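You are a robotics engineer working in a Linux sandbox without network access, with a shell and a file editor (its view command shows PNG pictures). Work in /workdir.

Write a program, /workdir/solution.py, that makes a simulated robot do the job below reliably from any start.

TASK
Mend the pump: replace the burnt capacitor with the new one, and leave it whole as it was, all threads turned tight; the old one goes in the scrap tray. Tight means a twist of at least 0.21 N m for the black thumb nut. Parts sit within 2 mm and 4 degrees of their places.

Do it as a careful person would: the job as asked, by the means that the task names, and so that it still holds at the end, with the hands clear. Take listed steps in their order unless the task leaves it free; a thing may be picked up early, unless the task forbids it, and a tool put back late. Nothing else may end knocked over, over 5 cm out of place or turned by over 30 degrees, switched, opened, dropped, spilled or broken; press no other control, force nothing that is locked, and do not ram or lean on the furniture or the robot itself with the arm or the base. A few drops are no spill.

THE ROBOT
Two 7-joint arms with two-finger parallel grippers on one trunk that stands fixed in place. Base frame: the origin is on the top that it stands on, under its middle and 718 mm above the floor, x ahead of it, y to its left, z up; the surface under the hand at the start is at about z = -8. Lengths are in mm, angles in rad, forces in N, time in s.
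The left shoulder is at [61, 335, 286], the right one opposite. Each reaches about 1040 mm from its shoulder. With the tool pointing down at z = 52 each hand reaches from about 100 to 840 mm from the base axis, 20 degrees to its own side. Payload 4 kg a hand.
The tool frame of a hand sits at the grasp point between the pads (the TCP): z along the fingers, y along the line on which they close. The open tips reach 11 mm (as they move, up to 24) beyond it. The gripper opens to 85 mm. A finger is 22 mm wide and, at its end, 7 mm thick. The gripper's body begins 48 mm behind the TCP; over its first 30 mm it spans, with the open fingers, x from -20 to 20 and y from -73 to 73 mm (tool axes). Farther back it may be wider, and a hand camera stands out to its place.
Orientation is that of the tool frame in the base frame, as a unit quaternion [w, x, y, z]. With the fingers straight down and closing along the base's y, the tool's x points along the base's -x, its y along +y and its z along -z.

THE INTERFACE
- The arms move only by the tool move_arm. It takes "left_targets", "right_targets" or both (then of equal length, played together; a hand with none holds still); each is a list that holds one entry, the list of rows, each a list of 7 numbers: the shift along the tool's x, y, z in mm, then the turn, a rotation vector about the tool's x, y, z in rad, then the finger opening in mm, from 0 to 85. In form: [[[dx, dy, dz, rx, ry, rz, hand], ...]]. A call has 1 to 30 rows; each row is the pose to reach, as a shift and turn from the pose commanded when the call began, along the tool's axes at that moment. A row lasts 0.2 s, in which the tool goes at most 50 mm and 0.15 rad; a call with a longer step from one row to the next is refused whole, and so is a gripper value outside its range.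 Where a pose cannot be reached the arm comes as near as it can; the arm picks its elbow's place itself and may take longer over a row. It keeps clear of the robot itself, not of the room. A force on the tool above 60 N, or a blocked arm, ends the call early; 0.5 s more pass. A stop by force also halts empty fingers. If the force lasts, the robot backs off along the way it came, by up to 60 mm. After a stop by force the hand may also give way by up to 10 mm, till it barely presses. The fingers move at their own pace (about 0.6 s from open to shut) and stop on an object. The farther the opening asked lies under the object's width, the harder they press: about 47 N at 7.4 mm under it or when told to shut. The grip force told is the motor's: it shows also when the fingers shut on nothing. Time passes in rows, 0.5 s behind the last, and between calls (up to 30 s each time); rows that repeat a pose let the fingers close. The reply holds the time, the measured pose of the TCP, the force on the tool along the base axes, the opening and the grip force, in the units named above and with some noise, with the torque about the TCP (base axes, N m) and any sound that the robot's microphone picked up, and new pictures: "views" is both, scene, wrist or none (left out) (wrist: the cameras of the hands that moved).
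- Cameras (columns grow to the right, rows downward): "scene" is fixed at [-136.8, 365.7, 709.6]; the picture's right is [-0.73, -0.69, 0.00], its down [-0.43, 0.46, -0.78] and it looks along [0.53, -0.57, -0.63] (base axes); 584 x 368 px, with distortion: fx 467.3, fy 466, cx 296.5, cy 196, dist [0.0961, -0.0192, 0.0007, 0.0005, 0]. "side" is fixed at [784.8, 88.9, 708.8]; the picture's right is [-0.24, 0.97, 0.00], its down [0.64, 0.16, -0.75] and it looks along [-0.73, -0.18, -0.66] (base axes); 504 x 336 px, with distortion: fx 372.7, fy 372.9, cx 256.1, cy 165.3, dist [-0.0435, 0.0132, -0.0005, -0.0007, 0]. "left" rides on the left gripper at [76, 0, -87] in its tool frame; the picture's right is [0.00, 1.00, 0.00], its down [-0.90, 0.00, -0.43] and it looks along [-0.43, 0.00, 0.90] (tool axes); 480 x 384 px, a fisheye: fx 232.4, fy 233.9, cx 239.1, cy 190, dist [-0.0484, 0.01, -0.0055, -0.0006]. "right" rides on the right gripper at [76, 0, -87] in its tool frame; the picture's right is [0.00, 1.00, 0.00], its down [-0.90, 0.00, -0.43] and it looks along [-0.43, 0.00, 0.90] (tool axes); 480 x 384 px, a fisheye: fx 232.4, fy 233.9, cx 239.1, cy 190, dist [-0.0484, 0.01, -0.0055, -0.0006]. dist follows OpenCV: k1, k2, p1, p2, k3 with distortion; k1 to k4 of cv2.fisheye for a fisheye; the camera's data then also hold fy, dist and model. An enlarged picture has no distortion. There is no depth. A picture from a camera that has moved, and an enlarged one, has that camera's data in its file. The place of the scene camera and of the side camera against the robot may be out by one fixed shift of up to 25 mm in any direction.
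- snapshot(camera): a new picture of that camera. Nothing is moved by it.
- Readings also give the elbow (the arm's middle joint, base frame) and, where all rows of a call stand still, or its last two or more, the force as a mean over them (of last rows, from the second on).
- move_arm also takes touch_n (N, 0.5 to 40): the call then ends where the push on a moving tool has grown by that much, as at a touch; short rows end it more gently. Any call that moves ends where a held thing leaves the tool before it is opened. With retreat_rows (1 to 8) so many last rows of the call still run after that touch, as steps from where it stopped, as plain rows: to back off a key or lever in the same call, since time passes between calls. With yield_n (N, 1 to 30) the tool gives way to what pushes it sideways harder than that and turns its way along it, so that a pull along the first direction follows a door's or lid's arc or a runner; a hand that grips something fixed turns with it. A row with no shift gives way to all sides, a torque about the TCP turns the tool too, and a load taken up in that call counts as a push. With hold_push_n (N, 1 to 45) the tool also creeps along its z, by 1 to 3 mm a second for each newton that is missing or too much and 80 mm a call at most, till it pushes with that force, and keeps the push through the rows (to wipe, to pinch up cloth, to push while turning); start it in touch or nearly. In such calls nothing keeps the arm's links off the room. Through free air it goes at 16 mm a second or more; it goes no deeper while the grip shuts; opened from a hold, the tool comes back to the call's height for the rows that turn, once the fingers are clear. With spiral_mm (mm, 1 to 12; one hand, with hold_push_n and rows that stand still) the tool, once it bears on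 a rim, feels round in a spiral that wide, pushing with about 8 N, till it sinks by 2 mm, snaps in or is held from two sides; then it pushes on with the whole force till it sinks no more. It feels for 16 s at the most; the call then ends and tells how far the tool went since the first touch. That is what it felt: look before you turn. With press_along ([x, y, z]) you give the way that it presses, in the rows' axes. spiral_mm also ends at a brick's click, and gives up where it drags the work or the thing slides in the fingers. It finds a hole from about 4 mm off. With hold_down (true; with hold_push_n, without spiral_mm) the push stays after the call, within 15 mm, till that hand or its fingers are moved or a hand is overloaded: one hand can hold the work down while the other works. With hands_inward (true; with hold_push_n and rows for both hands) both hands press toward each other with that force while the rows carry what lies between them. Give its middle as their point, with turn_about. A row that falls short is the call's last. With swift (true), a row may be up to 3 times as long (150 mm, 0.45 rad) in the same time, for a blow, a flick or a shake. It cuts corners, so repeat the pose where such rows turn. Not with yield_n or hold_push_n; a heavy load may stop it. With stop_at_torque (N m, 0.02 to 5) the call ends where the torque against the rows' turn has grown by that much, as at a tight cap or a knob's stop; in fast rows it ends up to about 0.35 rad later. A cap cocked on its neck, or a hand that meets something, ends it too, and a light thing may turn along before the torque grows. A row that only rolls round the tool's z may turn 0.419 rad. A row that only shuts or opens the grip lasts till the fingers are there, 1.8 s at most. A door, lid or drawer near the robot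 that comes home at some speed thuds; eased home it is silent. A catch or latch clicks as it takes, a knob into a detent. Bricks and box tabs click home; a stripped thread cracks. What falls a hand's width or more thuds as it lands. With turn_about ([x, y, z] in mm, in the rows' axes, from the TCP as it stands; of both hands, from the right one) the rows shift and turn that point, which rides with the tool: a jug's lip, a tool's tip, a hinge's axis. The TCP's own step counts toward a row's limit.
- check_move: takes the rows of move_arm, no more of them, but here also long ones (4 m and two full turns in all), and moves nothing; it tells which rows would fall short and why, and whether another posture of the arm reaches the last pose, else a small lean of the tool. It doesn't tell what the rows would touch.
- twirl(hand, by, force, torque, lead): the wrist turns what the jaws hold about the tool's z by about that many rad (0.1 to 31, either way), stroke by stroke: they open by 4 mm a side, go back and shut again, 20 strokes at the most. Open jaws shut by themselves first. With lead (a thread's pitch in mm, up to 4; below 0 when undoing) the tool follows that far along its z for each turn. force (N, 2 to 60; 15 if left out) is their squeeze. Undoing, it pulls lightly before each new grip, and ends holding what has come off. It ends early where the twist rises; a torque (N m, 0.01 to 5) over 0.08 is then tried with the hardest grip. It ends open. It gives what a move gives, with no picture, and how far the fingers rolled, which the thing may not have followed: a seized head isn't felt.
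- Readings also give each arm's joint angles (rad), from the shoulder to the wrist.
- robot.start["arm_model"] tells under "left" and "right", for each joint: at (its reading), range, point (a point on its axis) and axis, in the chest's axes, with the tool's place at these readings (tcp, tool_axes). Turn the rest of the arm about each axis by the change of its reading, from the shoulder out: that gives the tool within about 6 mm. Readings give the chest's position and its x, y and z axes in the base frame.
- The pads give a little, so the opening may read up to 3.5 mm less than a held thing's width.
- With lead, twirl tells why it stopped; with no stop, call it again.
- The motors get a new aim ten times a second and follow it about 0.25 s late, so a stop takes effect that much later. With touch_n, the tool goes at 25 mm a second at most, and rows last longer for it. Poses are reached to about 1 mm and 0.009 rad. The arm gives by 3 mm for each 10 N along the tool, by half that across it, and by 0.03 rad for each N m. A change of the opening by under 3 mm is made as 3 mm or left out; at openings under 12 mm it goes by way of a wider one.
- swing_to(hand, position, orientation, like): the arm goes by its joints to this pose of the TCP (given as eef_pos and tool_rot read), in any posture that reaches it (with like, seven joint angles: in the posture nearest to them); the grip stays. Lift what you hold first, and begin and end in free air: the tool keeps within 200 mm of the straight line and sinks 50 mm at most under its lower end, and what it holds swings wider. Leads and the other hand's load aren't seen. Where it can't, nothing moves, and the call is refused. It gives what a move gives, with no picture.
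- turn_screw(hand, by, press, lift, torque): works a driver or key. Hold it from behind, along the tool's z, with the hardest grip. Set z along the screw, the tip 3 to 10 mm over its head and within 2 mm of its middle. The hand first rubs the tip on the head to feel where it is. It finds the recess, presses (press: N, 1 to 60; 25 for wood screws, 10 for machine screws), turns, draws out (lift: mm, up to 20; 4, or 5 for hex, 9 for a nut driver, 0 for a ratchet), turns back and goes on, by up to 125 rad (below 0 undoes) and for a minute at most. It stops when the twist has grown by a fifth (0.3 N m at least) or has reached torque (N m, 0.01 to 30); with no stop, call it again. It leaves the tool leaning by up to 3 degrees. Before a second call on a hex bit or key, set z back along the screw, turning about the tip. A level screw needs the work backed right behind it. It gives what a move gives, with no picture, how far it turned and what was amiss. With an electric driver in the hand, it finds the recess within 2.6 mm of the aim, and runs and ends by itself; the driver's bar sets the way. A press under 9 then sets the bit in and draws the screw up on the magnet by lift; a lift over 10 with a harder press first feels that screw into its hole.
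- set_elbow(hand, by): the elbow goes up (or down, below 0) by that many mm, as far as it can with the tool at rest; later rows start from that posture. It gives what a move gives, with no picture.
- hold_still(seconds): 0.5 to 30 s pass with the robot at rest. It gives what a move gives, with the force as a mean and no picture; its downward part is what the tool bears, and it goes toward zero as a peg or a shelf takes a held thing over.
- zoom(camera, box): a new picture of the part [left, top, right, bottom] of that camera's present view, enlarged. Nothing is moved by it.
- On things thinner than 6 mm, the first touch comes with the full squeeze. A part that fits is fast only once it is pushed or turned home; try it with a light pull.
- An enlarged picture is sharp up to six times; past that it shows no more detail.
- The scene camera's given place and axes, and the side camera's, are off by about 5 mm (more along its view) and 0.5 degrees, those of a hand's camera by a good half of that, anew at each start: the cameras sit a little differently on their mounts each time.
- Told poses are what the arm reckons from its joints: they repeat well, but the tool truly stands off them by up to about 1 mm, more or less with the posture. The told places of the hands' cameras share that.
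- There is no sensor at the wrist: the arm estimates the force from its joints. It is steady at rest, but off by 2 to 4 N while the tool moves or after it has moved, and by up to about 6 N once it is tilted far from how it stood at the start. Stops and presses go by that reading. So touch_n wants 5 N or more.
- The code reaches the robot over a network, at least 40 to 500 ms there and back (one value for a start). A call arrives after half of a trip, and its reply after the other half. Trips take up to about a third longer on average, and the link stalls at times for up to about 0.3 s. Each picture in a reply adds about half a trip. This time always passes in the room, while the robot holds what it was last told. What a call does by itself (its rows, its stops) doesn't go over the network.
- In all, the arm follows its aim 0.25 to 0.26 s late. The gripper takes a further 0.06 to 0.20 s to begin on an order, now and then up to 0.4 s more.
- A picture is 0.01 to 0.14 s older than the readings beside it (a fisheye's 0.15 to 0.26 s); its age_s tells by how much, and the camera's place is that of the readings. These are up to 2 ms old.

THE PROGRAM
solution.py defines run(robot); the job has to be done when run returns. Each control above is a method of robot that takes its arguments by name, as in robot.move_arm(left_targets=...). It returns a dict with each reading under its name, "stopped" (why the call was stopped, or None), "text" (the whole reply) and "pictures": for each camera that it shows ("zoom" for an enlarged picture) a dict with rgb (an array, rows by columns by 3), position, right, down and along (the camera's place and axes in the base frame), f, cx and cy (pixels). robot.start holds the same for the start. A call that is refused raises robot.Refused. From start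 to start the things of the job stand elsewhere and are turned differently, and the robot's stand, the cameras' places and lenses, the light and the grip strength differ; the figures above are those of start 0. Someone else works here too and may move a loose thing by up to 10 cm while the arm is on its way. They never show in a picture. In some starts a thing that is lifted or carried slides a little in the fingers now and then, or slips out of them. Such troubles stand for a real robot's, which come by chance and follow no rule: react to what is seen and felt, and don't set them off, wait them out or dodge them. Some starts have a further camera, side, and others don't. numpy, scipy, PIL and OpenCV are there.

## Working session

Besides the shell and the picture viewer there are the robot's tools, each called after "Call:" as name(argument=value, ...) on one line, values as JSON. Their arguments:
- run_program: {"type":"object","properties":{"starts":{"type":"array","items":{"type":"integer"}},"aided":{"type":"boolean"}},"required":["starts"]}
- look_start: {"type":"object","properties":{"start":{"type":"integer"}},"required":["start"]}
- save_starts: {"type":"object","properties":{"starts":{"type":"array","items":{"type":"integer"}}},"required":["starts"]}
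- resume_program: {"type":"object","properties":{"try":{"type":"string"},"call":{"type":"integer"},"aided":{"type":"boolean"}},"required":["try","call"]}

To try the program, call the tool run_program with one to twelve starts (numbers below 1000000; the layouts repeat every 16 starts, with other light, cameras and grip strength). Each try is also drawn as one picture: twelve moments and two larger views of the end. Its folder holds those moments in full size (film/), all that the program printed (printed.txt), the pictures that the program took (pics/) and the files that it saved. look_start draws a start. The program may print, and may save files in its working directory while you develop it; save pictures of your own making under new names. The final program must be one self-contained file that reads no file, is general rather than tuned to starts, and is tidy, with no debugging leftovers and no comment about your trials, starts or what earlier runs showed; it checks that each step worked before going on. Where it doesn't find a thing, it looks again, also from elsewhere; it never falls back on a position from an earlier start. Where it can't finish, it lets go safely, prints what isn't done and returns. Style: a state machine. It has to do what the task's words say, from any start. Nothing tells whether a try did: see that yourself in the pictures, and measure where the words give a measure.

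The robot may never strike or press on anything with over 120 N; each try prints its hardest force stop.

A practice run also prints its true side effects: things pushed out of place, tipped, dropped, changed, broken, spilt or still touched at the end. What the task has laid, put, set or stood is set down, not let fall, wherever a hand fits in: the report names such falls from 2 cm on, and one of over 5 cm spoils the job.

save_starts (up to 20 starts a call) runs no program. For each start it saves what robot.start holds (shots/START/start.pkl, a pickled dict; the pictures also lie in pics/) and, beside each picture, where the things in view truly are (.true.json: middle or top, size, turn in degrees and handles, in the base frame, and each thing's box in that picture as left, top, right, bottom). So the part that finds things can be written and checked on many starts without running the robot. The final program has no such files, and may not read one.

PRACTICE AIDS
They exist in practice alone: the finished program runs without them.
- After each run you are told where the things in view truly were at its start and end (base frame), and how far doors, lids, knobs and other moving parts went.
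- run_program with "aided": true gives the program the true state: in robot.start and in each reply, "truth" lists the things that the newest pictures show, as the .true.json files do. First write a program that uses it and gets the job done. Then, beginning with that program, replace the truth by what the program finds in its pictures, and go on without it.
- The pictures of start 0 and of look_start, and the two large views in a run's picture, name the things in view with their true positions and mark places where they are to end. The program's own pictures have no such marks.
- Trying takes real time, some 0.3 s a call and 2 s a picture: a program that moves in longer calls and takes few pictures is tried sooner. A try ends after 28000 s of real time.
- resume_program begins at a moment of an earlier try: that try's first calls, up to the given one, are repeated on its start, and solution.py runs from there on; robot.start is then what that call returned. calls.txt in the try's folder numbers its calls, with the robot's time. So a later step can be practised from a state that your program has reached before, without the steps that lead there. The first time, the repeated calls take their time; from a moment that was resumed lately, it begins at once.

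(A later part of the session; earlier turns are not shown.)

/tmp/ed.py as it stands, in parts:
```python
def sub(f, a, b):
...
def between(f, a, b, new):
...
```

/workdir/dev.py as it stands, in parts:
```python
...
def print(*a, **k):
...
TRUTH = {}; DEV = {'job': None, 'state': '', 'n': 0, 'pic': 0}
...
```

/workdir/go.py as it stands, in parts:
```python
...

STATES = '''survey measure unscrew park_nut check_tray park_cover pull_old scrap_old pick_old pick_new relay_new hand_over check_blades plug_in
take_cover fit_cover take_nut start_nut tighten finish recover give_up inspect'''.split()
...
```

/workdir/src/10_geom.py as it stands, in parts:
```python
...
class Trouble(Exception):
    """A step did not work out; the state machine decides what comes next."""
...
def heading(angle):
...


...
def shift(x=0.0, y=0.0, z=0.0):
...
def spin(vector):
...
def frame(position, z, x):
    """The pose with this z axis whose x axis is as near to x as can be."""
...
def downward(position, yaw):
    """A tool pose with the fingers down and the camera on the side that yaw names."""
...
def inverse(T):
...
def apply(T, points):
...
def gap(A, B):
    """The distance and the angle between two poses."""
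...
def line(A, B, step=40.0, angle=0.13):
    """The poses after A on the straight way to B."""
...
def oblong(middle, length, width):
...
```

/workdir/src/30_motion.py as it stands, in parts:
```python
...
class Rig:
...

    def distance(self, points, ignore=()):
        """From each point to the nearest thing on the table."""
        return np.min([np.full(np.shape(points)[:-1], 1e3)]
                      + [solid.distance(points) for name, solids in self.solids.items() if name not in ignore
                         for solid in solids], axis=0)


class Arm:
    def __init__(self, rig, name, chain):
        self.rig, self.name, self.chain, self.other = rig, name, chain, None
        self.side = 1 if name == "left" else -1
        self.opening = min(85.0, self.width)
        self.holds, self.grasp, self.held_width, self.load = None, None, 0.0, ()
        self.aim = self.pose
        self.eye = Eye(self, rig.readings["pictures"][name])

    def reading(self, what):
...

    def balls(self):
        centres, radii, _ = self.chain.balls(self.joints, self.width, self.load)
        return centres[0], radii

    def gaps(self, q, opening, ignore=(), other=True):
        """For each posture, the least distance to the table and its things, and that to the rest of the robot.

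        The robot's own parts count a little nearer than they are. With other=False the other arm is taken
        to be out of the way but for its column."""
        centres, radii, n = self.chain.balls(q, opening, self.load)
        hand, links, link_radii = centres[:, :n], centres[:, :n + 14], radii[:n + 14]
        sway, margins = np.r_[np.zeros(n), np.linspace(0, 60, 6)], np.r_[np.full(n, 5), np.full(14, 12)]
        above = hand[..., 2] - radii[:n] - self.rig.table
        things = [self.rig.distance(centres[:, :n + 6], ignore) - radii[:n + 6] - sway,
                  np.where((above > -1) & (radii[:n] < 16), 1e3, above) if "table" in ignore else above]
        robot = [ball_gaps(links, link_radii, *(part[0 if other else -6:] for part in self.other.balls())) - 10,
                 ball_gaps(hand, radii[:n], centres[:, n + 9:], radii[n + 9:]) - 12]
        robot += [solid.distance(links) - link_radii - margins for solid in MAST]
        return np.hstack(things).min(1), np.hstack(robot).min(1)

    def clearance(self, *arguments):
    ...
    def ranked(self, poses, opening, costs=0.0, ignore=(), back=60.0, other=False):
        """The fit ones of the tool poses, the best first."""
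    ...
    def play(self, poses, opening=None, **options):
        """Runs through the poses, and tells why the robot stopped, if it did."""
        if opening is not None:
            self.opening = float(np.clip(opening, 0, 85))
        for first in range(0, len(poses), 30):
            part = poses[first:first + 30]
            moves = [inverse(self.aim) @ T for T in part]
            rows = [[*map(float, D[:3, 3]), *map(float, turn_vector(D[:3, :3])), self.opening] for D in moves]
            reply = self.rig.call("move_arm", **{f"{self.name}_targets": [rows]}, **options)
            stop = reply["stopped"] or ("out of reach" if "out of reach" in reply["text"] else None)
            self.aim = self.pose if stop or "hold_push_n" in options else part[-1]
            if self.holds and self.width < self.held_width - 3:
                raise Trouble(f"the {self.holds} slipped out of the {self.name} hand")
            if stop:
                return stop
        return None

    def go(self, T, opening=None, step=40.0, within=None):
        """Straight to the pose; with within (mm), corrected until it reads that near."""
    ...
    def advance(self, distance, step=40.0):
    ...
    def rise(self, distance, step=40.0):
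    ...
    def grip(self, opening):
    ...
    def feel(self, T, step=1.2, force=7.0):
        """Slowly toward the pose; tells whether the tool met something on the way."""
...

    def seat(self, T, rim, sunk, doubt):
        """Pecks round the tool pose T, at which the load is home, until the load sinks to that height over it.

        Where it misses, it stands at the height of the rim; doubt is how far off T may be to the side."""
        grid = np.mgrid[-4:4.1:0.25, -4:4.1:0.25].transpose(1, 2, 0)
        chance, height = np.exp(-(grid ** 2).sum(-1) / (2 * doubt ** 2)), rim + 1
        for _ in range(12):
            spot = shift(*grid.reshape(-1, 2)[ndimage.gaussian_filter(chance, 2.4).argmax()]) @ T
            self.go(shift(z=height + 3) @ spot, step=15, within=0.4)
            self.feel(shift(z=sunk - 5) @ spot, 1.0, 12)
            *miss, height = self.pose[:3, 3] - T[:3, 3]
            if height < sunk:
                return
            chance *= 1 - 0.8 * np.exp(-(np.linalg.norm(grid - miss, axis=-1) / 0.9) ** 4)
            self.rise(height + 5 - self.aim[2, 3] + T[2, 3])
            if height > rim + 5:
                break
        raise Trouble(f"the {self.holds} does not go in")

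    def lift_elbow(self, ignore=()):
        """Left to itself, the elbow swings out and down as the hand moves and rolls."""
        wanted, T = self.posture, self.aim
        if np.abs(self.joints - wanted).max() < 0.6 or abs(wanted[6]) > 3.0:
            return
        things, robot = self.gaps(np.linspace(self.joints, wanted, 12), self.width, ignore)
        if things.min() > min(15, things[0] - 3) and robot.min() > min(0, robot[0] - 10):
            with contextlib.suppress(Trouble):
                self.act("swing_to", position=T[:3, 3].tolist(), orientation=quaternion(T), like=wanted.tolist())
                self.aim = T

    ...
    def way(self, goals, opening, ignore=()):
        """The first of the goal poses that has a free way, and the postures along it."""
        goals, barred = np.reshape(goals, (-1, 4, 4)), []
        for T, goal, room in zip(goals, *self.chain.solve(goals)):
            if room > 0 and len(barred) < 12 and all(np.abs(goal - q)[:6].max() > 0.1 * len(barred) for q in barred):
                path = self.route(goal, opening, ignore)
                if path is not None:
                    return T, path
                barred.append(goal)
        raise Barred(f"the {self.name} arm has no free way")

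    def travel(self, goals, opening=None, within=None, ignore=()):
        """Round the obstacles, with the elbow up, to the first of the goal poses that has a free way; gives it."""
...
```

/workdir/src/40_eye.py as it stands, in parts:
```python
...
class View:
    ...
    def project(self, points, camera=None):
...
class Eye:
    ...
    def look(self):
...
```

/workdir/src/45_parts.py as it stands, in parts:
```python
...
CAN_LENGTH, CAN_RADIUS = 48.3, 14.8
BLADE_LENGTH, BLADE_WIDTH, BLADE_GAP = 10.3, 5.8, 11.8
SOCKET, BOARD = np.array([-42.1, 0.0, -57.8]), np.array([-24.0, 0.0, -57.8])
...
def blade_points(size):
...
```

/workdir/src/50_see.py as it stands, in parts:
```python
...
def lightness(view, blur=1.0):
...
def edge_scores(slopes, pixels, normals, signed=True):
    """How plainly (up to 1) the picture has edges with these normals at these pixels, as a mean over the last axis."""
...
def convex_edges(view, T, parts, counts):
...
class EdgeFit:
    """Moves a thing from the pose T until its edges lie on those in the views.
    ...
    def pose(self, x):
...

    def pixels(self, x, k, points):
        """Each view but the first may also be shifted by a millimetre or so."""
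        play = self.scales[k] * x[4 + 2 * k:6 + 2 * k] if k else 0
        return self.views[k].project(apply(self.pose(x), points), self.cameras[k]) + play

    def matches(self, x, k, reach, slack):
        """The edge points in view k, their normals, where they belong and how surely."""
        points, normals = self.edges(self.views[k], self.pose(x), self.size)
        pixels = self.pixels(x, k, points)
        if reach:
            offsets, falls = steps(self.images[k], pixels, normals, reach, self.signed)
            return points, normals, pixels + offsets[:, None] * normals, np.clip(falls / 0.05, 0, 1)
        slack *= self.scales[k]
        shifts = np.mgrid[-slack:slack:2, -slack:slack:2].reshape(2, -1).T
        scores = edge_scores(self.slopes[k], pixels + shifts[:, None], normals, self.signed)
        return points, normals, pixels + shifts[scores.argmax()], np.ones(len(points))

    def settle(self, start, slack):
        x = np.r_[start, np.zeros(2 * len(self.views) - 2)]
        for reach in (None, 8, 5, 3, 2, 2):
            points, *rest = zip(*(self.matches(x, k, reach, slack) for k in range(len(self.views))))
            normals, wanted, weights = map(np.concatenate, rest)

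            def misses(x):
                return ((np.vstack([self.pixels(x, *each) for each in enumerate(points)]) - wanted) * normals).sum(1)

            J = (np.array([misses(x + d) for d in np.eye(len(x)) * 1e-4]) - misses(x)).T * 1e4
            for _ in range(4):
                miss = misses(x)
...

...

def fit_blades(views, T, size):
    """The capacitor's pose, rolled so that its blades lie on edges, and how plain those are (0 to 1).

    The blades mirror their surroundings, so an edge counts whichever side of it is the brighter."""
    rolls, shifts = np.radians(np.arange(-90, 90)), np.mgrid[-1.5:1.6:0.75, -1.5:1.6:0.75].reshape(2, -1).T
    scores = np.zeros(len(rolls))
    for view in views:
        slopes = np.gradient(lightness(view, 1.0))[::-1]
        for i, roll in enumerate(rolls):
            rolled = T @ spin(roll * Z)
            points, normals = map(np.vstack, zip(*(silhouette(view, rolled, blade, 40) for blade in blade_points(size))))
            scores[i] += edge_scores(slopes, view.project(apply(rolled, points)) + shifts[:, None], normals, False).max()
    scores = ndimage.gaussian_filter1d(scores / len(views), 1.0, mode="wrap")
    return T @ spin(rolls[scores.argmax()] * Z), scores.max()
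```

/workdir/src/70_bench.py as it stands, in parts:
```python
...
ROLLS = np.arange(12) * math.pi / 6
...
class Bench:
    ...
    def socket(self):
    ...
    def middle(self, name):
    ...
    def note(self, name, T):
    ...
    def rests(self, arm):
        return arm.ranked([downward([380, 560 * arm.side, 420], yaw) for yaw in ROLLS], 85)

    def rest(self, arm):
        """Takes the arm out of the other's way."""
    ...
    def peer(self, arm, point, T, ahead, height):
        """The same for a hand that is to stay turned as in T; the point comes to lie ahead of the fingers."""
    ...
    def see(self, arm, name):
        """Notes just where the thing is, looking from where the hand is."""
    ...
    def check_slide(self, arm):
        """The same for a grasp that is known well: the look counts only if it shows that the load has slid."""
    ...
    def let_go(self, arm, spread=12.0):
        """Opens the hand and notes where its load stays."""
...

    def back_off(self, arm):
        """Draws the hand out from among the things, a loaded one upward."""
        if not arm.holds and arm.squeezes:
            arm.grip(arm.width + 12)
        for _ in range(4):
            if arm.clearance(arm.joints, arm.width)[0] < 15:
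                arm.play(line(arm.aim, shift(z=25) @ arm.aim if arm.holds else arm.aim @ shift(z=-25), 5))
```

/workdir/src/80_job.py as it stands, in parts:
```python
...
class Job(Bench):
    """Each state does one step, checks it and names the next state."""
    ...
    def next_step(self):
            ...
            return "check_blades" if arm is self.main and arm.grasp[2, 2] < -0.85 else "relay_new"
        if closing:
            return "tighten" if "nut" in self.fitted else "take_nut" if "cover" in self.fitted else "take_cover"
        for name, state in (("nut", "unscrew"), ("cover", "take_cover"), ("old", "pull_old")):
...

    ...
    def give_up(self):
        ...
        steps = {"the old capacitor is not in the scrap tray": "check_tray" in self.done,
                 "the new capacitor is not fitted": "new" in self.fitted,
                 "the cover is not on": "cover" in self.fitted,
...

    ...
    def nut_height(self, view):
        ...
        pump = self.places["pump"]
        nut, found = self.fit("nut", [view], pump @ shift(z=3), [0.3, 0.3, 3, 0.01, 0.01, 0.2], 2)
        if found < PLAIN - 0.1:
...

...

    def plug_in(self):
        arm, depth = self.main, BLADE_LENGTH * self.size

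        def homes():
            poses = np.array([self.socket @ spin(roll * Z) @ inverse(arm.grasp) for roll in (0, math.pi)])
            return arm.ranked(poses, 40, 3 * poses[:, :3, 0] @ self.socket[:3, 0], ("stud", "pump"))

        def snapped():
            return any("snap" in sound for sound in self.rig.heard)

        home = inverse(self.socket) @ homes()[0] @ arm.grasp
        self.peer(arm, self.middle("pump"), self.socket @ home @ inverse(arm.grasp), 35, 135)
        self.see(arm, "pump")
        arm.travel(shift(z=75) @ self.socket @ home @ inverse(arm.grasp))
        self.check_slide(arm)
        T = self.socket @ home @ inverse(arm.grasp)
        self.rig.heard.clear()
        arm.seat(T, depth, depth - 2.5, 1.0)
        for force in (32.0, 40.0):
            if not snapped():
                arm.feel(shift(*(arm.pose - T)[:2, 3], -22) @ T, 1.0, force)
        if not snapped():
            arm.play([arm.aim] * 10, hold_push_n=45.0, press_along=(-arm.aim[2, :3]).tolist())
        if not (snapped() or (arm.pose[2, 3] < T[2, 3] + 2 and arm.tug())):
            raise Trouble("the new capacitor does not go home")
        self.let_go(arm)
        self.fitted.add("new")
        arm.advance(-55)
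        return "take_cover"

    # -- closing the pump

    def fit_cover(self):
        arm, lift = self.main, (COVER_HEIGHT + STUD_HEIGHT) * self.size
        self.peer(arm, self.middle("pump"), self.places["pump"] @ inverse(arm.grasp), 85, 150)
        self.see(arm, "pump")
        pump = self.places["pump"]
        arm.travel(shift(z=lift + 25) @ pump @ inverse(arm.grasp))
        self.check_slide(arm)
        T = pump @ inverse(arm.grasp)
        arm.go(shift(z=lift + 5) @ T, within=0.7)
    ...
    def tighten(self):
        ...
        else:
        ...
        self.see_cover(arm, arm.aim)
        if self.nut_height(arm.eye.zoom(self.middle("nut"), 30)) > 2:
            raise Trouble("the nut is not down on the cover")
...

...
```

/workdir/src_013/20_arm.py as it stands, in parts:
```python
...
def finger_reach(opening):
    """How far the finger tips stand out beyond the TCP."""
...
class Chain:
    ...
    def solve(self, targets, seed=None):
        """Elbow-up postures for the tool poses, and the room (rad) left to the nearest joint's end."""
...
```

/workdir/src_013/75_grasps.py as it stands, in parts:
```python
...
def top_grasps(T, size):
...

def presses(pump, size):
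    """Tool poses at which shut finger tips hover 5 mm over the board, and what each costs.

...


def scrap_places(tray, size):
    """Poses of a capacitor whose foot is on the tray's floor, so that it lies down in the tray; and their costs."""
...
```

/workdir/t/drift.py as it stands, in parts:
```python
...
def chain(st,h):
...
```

View /workdir/view/a.png

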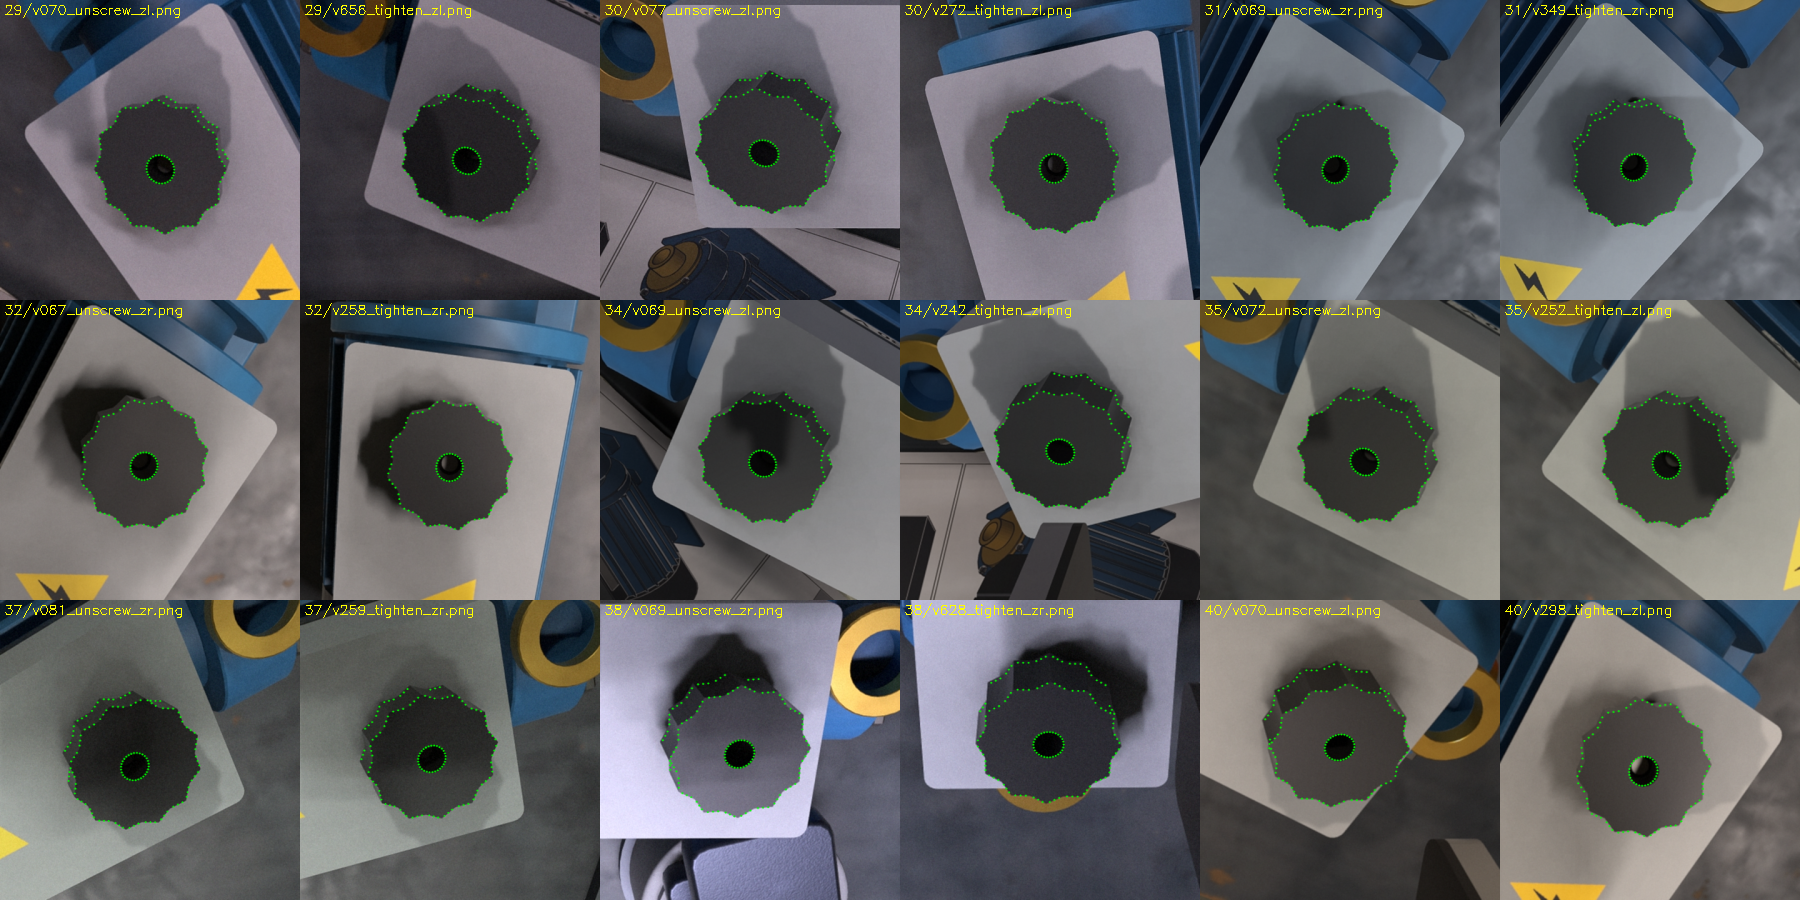

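```bash
cd /workdir; cat > /tmp/e.py <<'EOF'
from ed import *
# --- the other arm at rest
sub('30_motion.py','''        self.aim = self.pose
        self.eye =''','''        self.aim, self.berth = self.pose, np.array([380, 560 * self.side, 420])
        self.resting = chain.solve(downward(self.berth, 0))[0][0]
        self.eye =''')
between('30_motion.py','    def balls(self):','    def gaps','''    def balls(self, resting=False):
        centres, radii, _ = self.chain.balls(self.resting if resting else self.joints, self.width, self.load)
        return centres[0], radii

''')
sub('30_motion.py','''With other=False the other arm is taken
        to be out of the way but for its column."""''','''With other=False the other arm is taken
        to be at rest."""''')
sub('30_motion.py','*(part[0 if other else -6:] for part in self.other.balls())) - 10','*self.other.balls(not other)) - 10')
sub('30_motion.py','''            if room > 0 and len(barred) < 12 and all(np.abs(goal - q)[:6].max() > 0.1 * len(barred) for q in barred):
''','''            novel = len(barred) < 12 and all(np.abs(goal - q)[:6].max() > 0.1 * len(barred) for q in barred)
            if room > 0 and novel and self.gaps(goal, opening)[1] > -8:
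''')
sub('70_bench.py','downward([380, 560 * arm.side, 420], yaw)','downward(arm.berth, yaw)')
# --- sounds
sub('30_motion.py','''    def distance(self, points, ignore=()):''','''    def has_heard(self, sound):
        return any(sound in text for text in self.heard)

    def distance(self, points, ignore=()):''')
# --- aim
sub('30_motion.py','''            self.aim = self.pose if stop or "hold_push_n" in options else part[-1]
''','''            adrift = gap(self.pose, part[-1])[0] > 3 + np.linalg.norm(self.reading("wrist_force"))
            self.aim = self.pose if stop or adrift or "hold_push_n" in options else part[-1]
''')
between('30_motion.py','    def seat(self','    def lift_elbow','''    def peck(self, T, start, end):
        """Feels down from one height over the tool pose to the other, and tells where the tool then stands."""
        self.go(shift(z=start) @ T, step=15, within=0.4)
        self.feel(shift(z=end) @ T, 1.0, 12)
        return self.pose[:3, 3]

    def seat(self, T, rim, sunk, doubt):
        """Pecks round the tool pose T, at which the load is home, until the load sinks to that height over it.

        Where it misses, it stands at the height of the rim; doubt is how far off T may be to the side."""
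        grid = np.mgrid[-4:4.1:0.25, -4:4.1:0.25].transpose(1, 2, 0)
        chance, height = np.exp(-(grid ** 2).sum(-1) / (2 * doubt ** 2)), rim
        for _ in range(10):
            spot = shift(*grid.reshape(-1, 2)[ndimage.gaussian_filter(chance, 2.4).argmax()]) @ T
            *miss, height = self.peck(spot, height + 3, sunk - 10) - T[:3, 3]
            if height < sunk:
                return
            chance *= 1 - 0.8 * np.exp(-(np.linalg.norm(grid - miss, axis=-1) / 0.9) ** 4)
            self.rise(height + 5 - self.aim[2, 3] + T[2, 3])
            if height > rim + 5:
                break
        raise Trouble(f"the {self.holds} does not go in")

    def press(self, height, force, sound):
        """Pushes straight down with up to that force, until the sound comes or the tool is at that height.

        The arm gives to the side as well, so the aim is put right as the force grows."""
        start = self.pose
        for _ in range(16):
            missing, sunk = force - self.reading("wrist_force")[2], start[2, 3] - self.pose[2, 3]
            if missing < 2 or self.pose[2, 3] < height or self.rig.has_heard(sound):
                break
            deeper = shift(z=-sunk - min(5.0, 0.45 * missing)) @ start
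            if self.play(line(self.aim, deeper @ inverse(self.pose) @ self.aim, 1.5)):
                break
        self.go(self.pose, step=5)

''')
# --- back off
between('70_bench.py','    def back_off',None,'''    def back_off(self, arm):
        """Draws the hand out from among the things, a loaded one upward, and then away from the robot."""
        if not arm.holds and arm.squeezes:
            arm.grip(arm.width + 12)
        for _ in range(4):
            if arm.gaps(arm.joints, arm.width)[0] < 15:
                arm.play(line(arm.aim, shift(z=25) @ arm.aim if arm.holds else arm.aim @ shift(z=-25), 5))
        for _ in range(3):
            poses = [pose(20 * way) @ arm.aim for way in (0 * X, X, -X, Y, -Y, Z)]
            best = arm.clearance(arm.chain.solve(poses, arm.joints)[0], arm.width).clip(None, 10).round().argmax()
            if best:
                arm.play(line(arm.aim, poses[best], 5))
''')
# --- edge fit: 3-D play
between('50_see.py','    def pixels(self, x, k, points)','    def matches','''    def pixels(self, x, k, points):
        """Each view but the first may also be out of place by a millimetre or two."""
        play = 1.5 * x[3 + 3 * k:6 + 3 * k] * bool(k)
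        return self.views[k].project(apply(self.pose(x), points) + play, self.cameras[k])

''')
sub('50_see.py','np.zeros(2 * len(self.views) - 2)','np.zeros(3 * len(self.views) - 3)')
between('50_see.py','def fit_blades',None,'''def fit_blades(views, T, size):
    """The capacitor's pose, rolled so that its blades lie on edges, and how plain those are (0 to 1).

    The blades mirror their surroundings, so an edge counts whichever side of it is the brighter."""
    rolls, shifts = np.radians(np.arange(-90, 90)), np.mgrid[-3:3.1:0.75, -3:3.1:0.75].reshape(2, -1).T
    scores = np.zeros(len(rolls))
    for view in views:
        body = EdgeFit("new", [view], T, size, [2, 2, 2, 0.01, 0.01, 1e-4]).best(3)[0]
        slopes = np.gradient(lightness(view, 1.0))[::-1]
        for i, roll in enumerate(rolls):
            rolled = body @ spin(roll * Z)
            points, normals = convex_edges(view, rolled, blade_points(size), (40, 40))
            scores[i] += edge_scores(slopes, view.project(apply(rolled, points)) + shifts[:, None], normals, False).max()
    scores = ndimage.gaussian_filter1d(scores / len(views), 1.0, mode="wrap")
    return T @ spin(rolls[scores.argmax()] * Z), scores.max()
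''')
# --- nut height
sub('80_job.py','pump @ shift(z=3), [0.3, 0.3, 3, 0.01, 0.01, 0.2], 2)','pump @ shift(z=1), [0.3, 0.3, 2.5, 0.01, 0.01, 0.2], 3)')
sub('80_job.py','30)) > 2:','30)) > 3.5:')
# --- plugging
between('80_job.py','    def plug_in','    # -- closing the pump','''    def plug_in(self):
        """Touches the board beside the slots to learn its height, feels for the slots and starts the blades in them."""
        arm, depth = self.main, BLADE_LENGTH * self.size
        poses = np.array([self.socket @ spin(roll * Z) @ inverse(arm.grasp) for roll in (0, math.pi)])
        T = arm.ranked(poses, 40, 3 * poses[:, :3, 0] @ self.socket[:3, 0], ("stud", "pump"))[0]
        home = inverse(self.socket) @ T @ arm.grasp
        self.peer(arm, self.middle("pump"), T, 35, 135)
        self.see(arm, "pump")
        arm.travel(shift(z=75) @ self.socket @ home @ inverse(arm.grasp))
        self.check_slide(arm)
        T = self.socket @ home @ inverse(arm.grasp)
        T[2, 3] = arm.peck(pose(-4.5 * self.socket[:3, 0]) @ T, depth + 8, -5)[2] - depth
        arm.rise(5)
        self.rig.heard.clear()
        arm.seat(T, depth, depth - 1.4, 1.0)
        arm.press(T[2, 3] - 2, 26.0, "snap")
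        self.let_go(arm)
        self.fitted.add("new")
        self.note("new", self.socket)
        arm.advance(-55)
        return "press_home"

    def press_home(self):
        """The contacts may take more force than the grip can carry, so the shut fingers press on the top."""
        arm = self.main
        if not self.rig.has_heard("snap"):
            poses, costs = top_grasps(self.socket, self.size)
            top = apply(self.socket, CAN_LENGTH * self.size * Z)
            poses = arm.ranked([tips_on(top, T) for T in poses], 0, costs, ("stud", "new"))
            arm.grip(0)
            T = shift(z=-30) @ arm.travel(shift(z=30) @ poses)
            arm.peck(T, BLADE_LENGTH + 6, -10)
            arm.press(T[2, 3] - 4, 54.0, "snap")
            proud = arm.pose[2, 3] - T[2, 3]
            arm.rise(45)
            if not self.rig.has_heard("snap") and abs(proud) > 2:
                raise Trouble("the new capacitor does not go home")
        self.done.add("press_home")
        return "take_cover"

''')
sub('80_job.py','''        if closing:
            return "tighten"''','''        if closing and "press_home" not in self.done:
            return "press_home"
        if closing:
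            return "tighten"''')
sub('80_job.py','"the new capacitor is not fitted": "new" in self.fitted','"the new capacitor is not fitted": "press_home" in self.done')
between('75_grasps.py','def presses','def scrap_places','''def tips_on(point, T):
    """The tool pose, turned as T is, at which the shut finger tips rest on the point."""
    corners = oblong(finger_reach(0) * Z, 22, 14) @ T[:3, :3].T
    return pose(point - corners[corners[:, 2] < corners[:, 2].min() + 1].mean(0), T[:3, :3])


def presses(pump, size):
    """Tool poses at which shut finger tips hover 5 mm over the board, and what each costs.

    The nearer to the socket they press, the better they keep the pump from tipping."""
    poses, costs = [], []
    for spot in ((-6, 17), (-6, -17), (6, 16), (6, -16), (14, 0), (15, 12), (15, -12)):
        for azimuth, lean, roll in itertools.product(np.arange(-5, 6) * math.pi / 8, (0.6, 0.8, 1.0, 1.2), ROLLS[::3]):
            T = frame((0, 0, 0), -math.cos(lean) * Z - math.sin(lean) * heading(azimuth), Z) @ spin(roll * Z)
            poses.append(pump @ tips_on(size * np.array([*spot, BOARD[2]]) + 5 * Z, T))
            costs.append(0.25 * spot[0] + 0.2 * abs(spot[1]))
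    return np.array(poses), np.array(costs)


''')
sub('/workdir/go.py',"check_tray park_cover","check_tray press_home park_cover")
EOF
PYTHONPATH=. python3 /tmp/e.py
cat > x2.py <<'EOF'
exec_state = None
EOF
cat go.py > x2.py; cat >> x2.py <<'EOF'
_press = Arm.press
def press(self, *a):
    play = self.play
    def p(*b, **k):
        r = play(*b, **k); self.eye.look(); t = TRUTH['new capacitor']; print('   TRUE', t['centre'], t['tilt'], t['yaw'], 'home', apply(DEV['job'].socket, 19 * DEV['job'].size * Z)); return r
    self.play = p
    try: _press(self, *a)
    finally: del self.play
Arm.press = press
Job.take_cover = lambda s: None
EOF
python3 mk.py x2.py runs/015_start30 _check_blades; ls runs/015_start{30,31,38,40}/job*check_bl*
```

```text
runs/015_start30/job165_check_blades.pk
runs/015_start31/job169_check_blades.pk
runs/015_start31/job242_check_blades.pk
runs/015_start38/job185_check_blades.pk
runs/015_start38/job254_check_blades.pk
runs/015_start38/job324_check_blades.pk
runs/015_start38/job396_check_blades.pk
runs/015_start38/job472_check_blades.pk
runs/015_start38/job546_check_blades.pk
runs/015_start40/job194_check_blades.pk
```

```bash
cd /workdir && ls && wc -l src/*.py && cat mk.py go.py x2.py ed.py lg.sh && cat dev.py
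```

```text
dev.py
e1.py
e2.py
e3.py
e4.py
e5.py
e6.py
e7.py
ed.py
fake.py
fake2.py
go.py
kin.py
lg.sh
lib0.py
mk.py
model.py
mont.py
off.py
pics
pr.sh
runs
shots
solution.py
src
src_013
start0
t
t.py
truth.py
view
x1.py
x2.py
  146 src/10_geom.py
  103 src/20_arm.py
  312 src/30_motion.py
   64 src/40_eye.py
   73 src/45_parts.py
  274 src/50_see.py
   79 src/55_find.py
  280 src/70_bench.py
   80 src/75_grasps.py
  562 src/80_job.py
 1973 total
# mk.py SCRIPT [RUNFOLDER JOBFILE] -> solution.py
import sys, glob, pickle, base64, zlib, numpy as np
txt = ''.join(open(f).read() for f in sorted(glob.glob('src/*.py'))) + open('dev.py').read()
if len(sys.argv) > 2:
    folder, jobf = sys.argv[2], sys.argv[3]
    s = int(folder.rstrip('/').split('start')[-1])
    try:
        st = pickle.load(open(f'{folder}/start.pk', 'rb'))
    except FileNotFoundError:
        st = pickle.load(open(f'shots/{s}/start.pkl', 'rb'))
    st = dict(st); st['pictures'] = {k: dict(v, rgb=np.zeros_like(v['rgb'])) for k, v in st['pictures'].items() if k in ('left', 'right')}
    job = pickle.load(open(glob.glob(f'{folder}/job*{jobf}*.pk')[0], 'rb'))
    txt += f"SAVED = {base64.b64encode(zlib.compress(pickle.dumps((st, job)))).decode()!r}\n"
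txt += open(sys.argv[1]).read()
open('solution.py', 'w').write(txt)


def instrument(job):
    import traceback
    DEV['job'] = job
    def wrap_state(name):
        f = getattr(job, name)
        def g():
            DEV['state'] = name
            print(f"== {name} #{DEV['n']} t={job.rig.readings['clock']} main={job.main.name} size={job.size:.3f} table={job.rig.table:.1f} cpu={time.process_time():.0f}")
            save_job(job, name)
            try:
                return f()
            except Trouble as e:
                where = [x.name for x in traceback.extract_tb(e.__traceback__)][1:]
                print('!! TROUBLE', name, e, where); _b.print(f"{name}#{DEV['n']}: {e}")
                raise
            finally:
                for k, T in job.places.items():
                    if k not in seen or np.abs(seen[k] - T).max() > 0.01:
                        seen[k] = T.copy(); print('   place', k, T[:3, 3], 'x', T[:3, 0], 'z', T[:3, 2])
        setattr(job, name, g)
    seen = {}
    for name in STATES:
        if hasattr(job, name): wrap_state(name)
    def fit(name, views, T, *a, f=job.fit, **k):
        r = f(name, views, T, *a, **k); D = inverse(T) @ r[0]
        print('    fit', name, len(views), 'found %.2f' % r[1], 'moved', (r[0] - T)[:3, 3], 'turned', np.degrees(turn_vector(D[:3, :3])))
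        return r
    job.fit = fit
    return job

STATES = '''survey measure unscrew park_nut check_tray press_home park_cover pull_old scrap_old pick_old pick_new relay_new hand_over check_blades plug_in
take_cover fit_cover take_nut start_nut tighten finish recover give_up inspect'''.split()

def run(robot):
    import traceback
    try:
        if 'SAVED' in globals():
            job = instrument(load_job(robot)); job.work(DEV['resume'])
        else:
            st = dict(robot.start); st['pictures'] = {k: v for k, v in st['pictures'].items() if k in HANDS}
            pickle.dump(st, open('start.pk', 'wb')); _note(robot.start)
            instrument(Job(robot)).work()
    except Exception:
        print(traceback.format_exc()); _b.print(traceback.format_exc()[-600:])
    j = DEV['job']; _b.print('END', DEV['state'], j.rig.readings['clock'], j.main.name)


def instrument(job):
    import traceback
    DEV['job'] = job
    def wrap_state(name):
        f = getattr(job, name)
        def g():
            DEV['state'] = name
            print(f"== {name} #{DEV['n']} t={job.rig.readings['clock']} main={job.main.name} size={job.size:.3f} table={job.rig.table:.1f} cpu={time.process_time():.0f}")
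            save_job(job, name)
            try:
                return f()
            except Trouble as e:
                where = [x.name for x in traceback.extract_tb(e.__traceback__)][1:]
                print('!! TROUBLE', name, e, where); _b.print(f"{name}#{DEV['n']}: {e}")
                raise
            finally:
                for k, T in job.places.items():
                    if k not in seen or np.abs(seen[k] - T).max() > 0.01:
                        seen[k] = T.copy(); print('   place', k, T[:3, 3], 'x', T[:3, 0], 'z', T[:3, 2])
        setattr(job, name, g)
    seen = {}
    for name in STATES:
        if hasattr(job, name): wrap_state(name)
    def fit(name, views, T, *a, f=job.fit, **k):
        r = f(name, views, T, *a, **k); D = inverse(T) @ r[0]
        print('    fit', name, len(views), 'found %.2f' % r[1], 'moved', (r[0] - T)[:3, 3], 'turned', np.degrees(turn_vector(D[:3, :3])))
        return r
    job.fit = fit
    return job

STATES = '''survey measure unscrew park_nut check_tray press_home park_cover pull_old scrap_old pick_old pick_new relay_new hand_over check_blades plug_in
take_cover fit_cover take_nut start_nut tighten finish recover give_up inspect'''.split()

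def run(robot):
    import traceback
    try:
        if 'SAVED' in globals():
            job = instrument(load_job(robot)); job.work(DEV['resume'])
        else:
            st = dict(robot.start); st['pictures'] = {k: v for k, v in st['pictures'].items() if k in HANDS}
            pickle.dump(st, open('start.pk', 'wb')); _note(robot.start)
            instrument(Job(robot)).work()
    except Exception:
        print(traceback.format_exc()); _b.print(traceback.format_exc()[-600:])
    j = DEV['job']; _b.print('END', DEV['state'], j.rig.readings['clock'], j.main.name)
_press = Arm.press
def press(self, *a):
    play = self.play
    def p(*b, **k):
        r = play(*b, **k); self.eye.look(); t = TRUTH['new capacitor']; print('   TRUE', t['centre'], t['tilt'], t['yaw'], 'home', apply(DEV['job'].socket, 19 * DEV['job'].size * Z)); return r
    self.play = p
    try: _press(self, *a)
    finally: del self.play
Arm.press = press
Job.take_cover = lambda s: None
def sub(f, a, b):
    f='/workdir/src/'+f if not f.startswith('/') else f
    s=open(f).read(); assert s.count(a)==1, (f,a,s.count(a))
    open(f,'w').write(s.replace(a,b))
def between(f, a, b, new):
    f='/workdir/src/'+f if not f.startswith('/') else f
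    s=open(f).read(); assert s.count(a)==1, (f,a,s.count(a))
    i=s.index(a); j=s.index(b,i) if b else len(s)
    open(f,'w').write(s[:i]+new+s[j:])
#!/bin/bash
# lg.sh RUN FROM_PATTERN NLINES
grep -m1 -A${3:-40} -- "$2" runs/$1/log.txt | sed -E 's/ q=\[[^]]*\]//; s/The call ended early: //; s/move_arm //' | cut -c1-${W:-260}


# ---- development only
import pickle, time, os, builtins as _b
np.set_printoptions(precision=2, suppress=True, linewidth=220)
_log = open('log.txt', 'w')
def print(*a, **k):
    _b.print(*a, file=_log, **k); _log.flush()
TRUTH = {}; DEV = {'job': None, 'state': '', 'n': 0, 'pic': 0}
def _note(r):
    t = r.get('truth')
    if t:
        for a in (t['things'] if isinstance(t, dict) else t):
            if 'centre' in a: TRUTH[a['name']] = a
_call = Rig.call
def _logged(self, control, **k):
    try:
        r = _call(self, control, **k)
    except Exception as e:
        print('  REFUSED', control, e); raise
    _note(r); DEV['n'] += 1
    h = k.get('hand') or ('left' if 'left_targets' in k else 'right' if 'right_targets' in k else None)
    R = self.readings
    opts = {a: round(b, 2) if isinstance(b, float) else b for a, b in k.items() if 'targets' not in a and a not in ('hand', 'position', 'orientation', 'like')}
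    if h and control != 'check_move':
        n = len(k.get(h + '_targets', [[]])[0])
        extra = [l for l in r['text'].split('\n') if not (l.strip().startswith(('left_', 'right_', 'chest', 'clock')) or 'joints allow' in l)]
        print(f"  #{DEV['n']} {control} {h} n={n} {opts or ''} t={R['clock']} p={R[h+'_eef_pos']} q={np.round(R[h+'_joint angles'],2).tolist()} F={R[h+'_wrist_force']} M={R[h+'_moment']} w={R[h+'_grip_width']}/{R[h+'_finger_force']} {' | '.join(extra)}")
    elif control == 'check_move':
        print(f"  #{DEV['n']} check_move {h}", r['text'].replace('\n', ' | '))
    return r
Rig.call = _logged
def keep(name, v, **more):
    cv2.imwrite(name + '.png', v.rgb[:, :, ::-1])
    d = {k: x for k, x in v.__dict__.items() if k in ('tool', 'told', 'focal', 'centre', 'bend')}
    a = v.eye.arm; j = DEV['job']
    d.update(hand=a.name, correction=v.eye.correction.copy(), mount=v.eye.mount, width=a.width, joints=a.joints, holds=a.holds, grasp=a.grasp,
             other_tool=a.other.pose, other_joints=a.other.joints, other_width=a.other.width, other_holds=a.other.holds, other_grasp=a.other.grasp,
             table=a.rig.table, truth=dict(TRUTH), **more)
    if j: d.update(size=j.size, places=dict(j.places))
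    pickle.dump(d, open(name + '.pkl', 'wb'))
    return v
def _kept(f, kind):
    def g(self, *a, **k):
        v = f(self, *a, **k); name = f"v{DEV['n']:03d}_{DEV['state']}_{kind}{self.arm.name[0]}"
        print('  picture', name)
        return keep(name, v)
    return g
Eye.zoom = _kept(Eye.zoom, 'z'); Eye.look = _kept(Eye.look, 'f')
_fb = fit_blades
def fit_blades(views, T, size):
    r = _fb(views, T, size); print('    blades %.2f' % r[1], 'roll %.0f' % math.degrees(turn_vector((inverse(T) @ r[0])[:3, :3])[2]))
    return r
def save_job(job, state):
    d = dict(size=job.size, places=job.places, footprints=job.footprints, table=job.rig.table, solids={k: [(s.to_own, s.half) for s in v] for k, v in job.rig.solids.items()},
             main=job.main.name, state=state, more={k: getattr(job, k) for k in ('fitted', 'done', 'failures', 'misses')}, arms=[(a.opening, a.holds, a.grasp, a.held_width, a.load, a.aim, a.eye.correction) for a in job.rig.arms])
    pickle.dump(d, open(f"job{DEV['n']:03d}_{state}.pk", 'wb'))
def load_job(robot):
    import base64, zlib
    st, d = pickle.loads(zlib.decompress(base64.b64decode(SAVED)))
    class R:
        start = st
        def __getattr__(self, k): return getattr(robot, k)
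    job = DEV['job'] = Job(R()); rig = job.rig
    rig.readings.update(robot.start); rig.call('hold_still', seconds=0.5)
    job.size, job.places, job.footprints, rig.table = d['size'], d['places'], d['footprints'], d['table']
    rig.solids = {k: [Solid(inverse(a), *h) for a, h in v] for k, v in d['solids'].items()}
    job.main, job.helper = rig.arms if d['main'] == 'left' else rig.arms[::-1]
    for a, v in zip(rig.arms, d['arms']):
        a.opening, a.holds, a.grasp, a.held_width, a.load, a.aim, a.eye.correction = v
    for k, v in d.get('more', {}).items(): setattr(job, k, v)
    DEV['resume'] = d['state']
    return job
```

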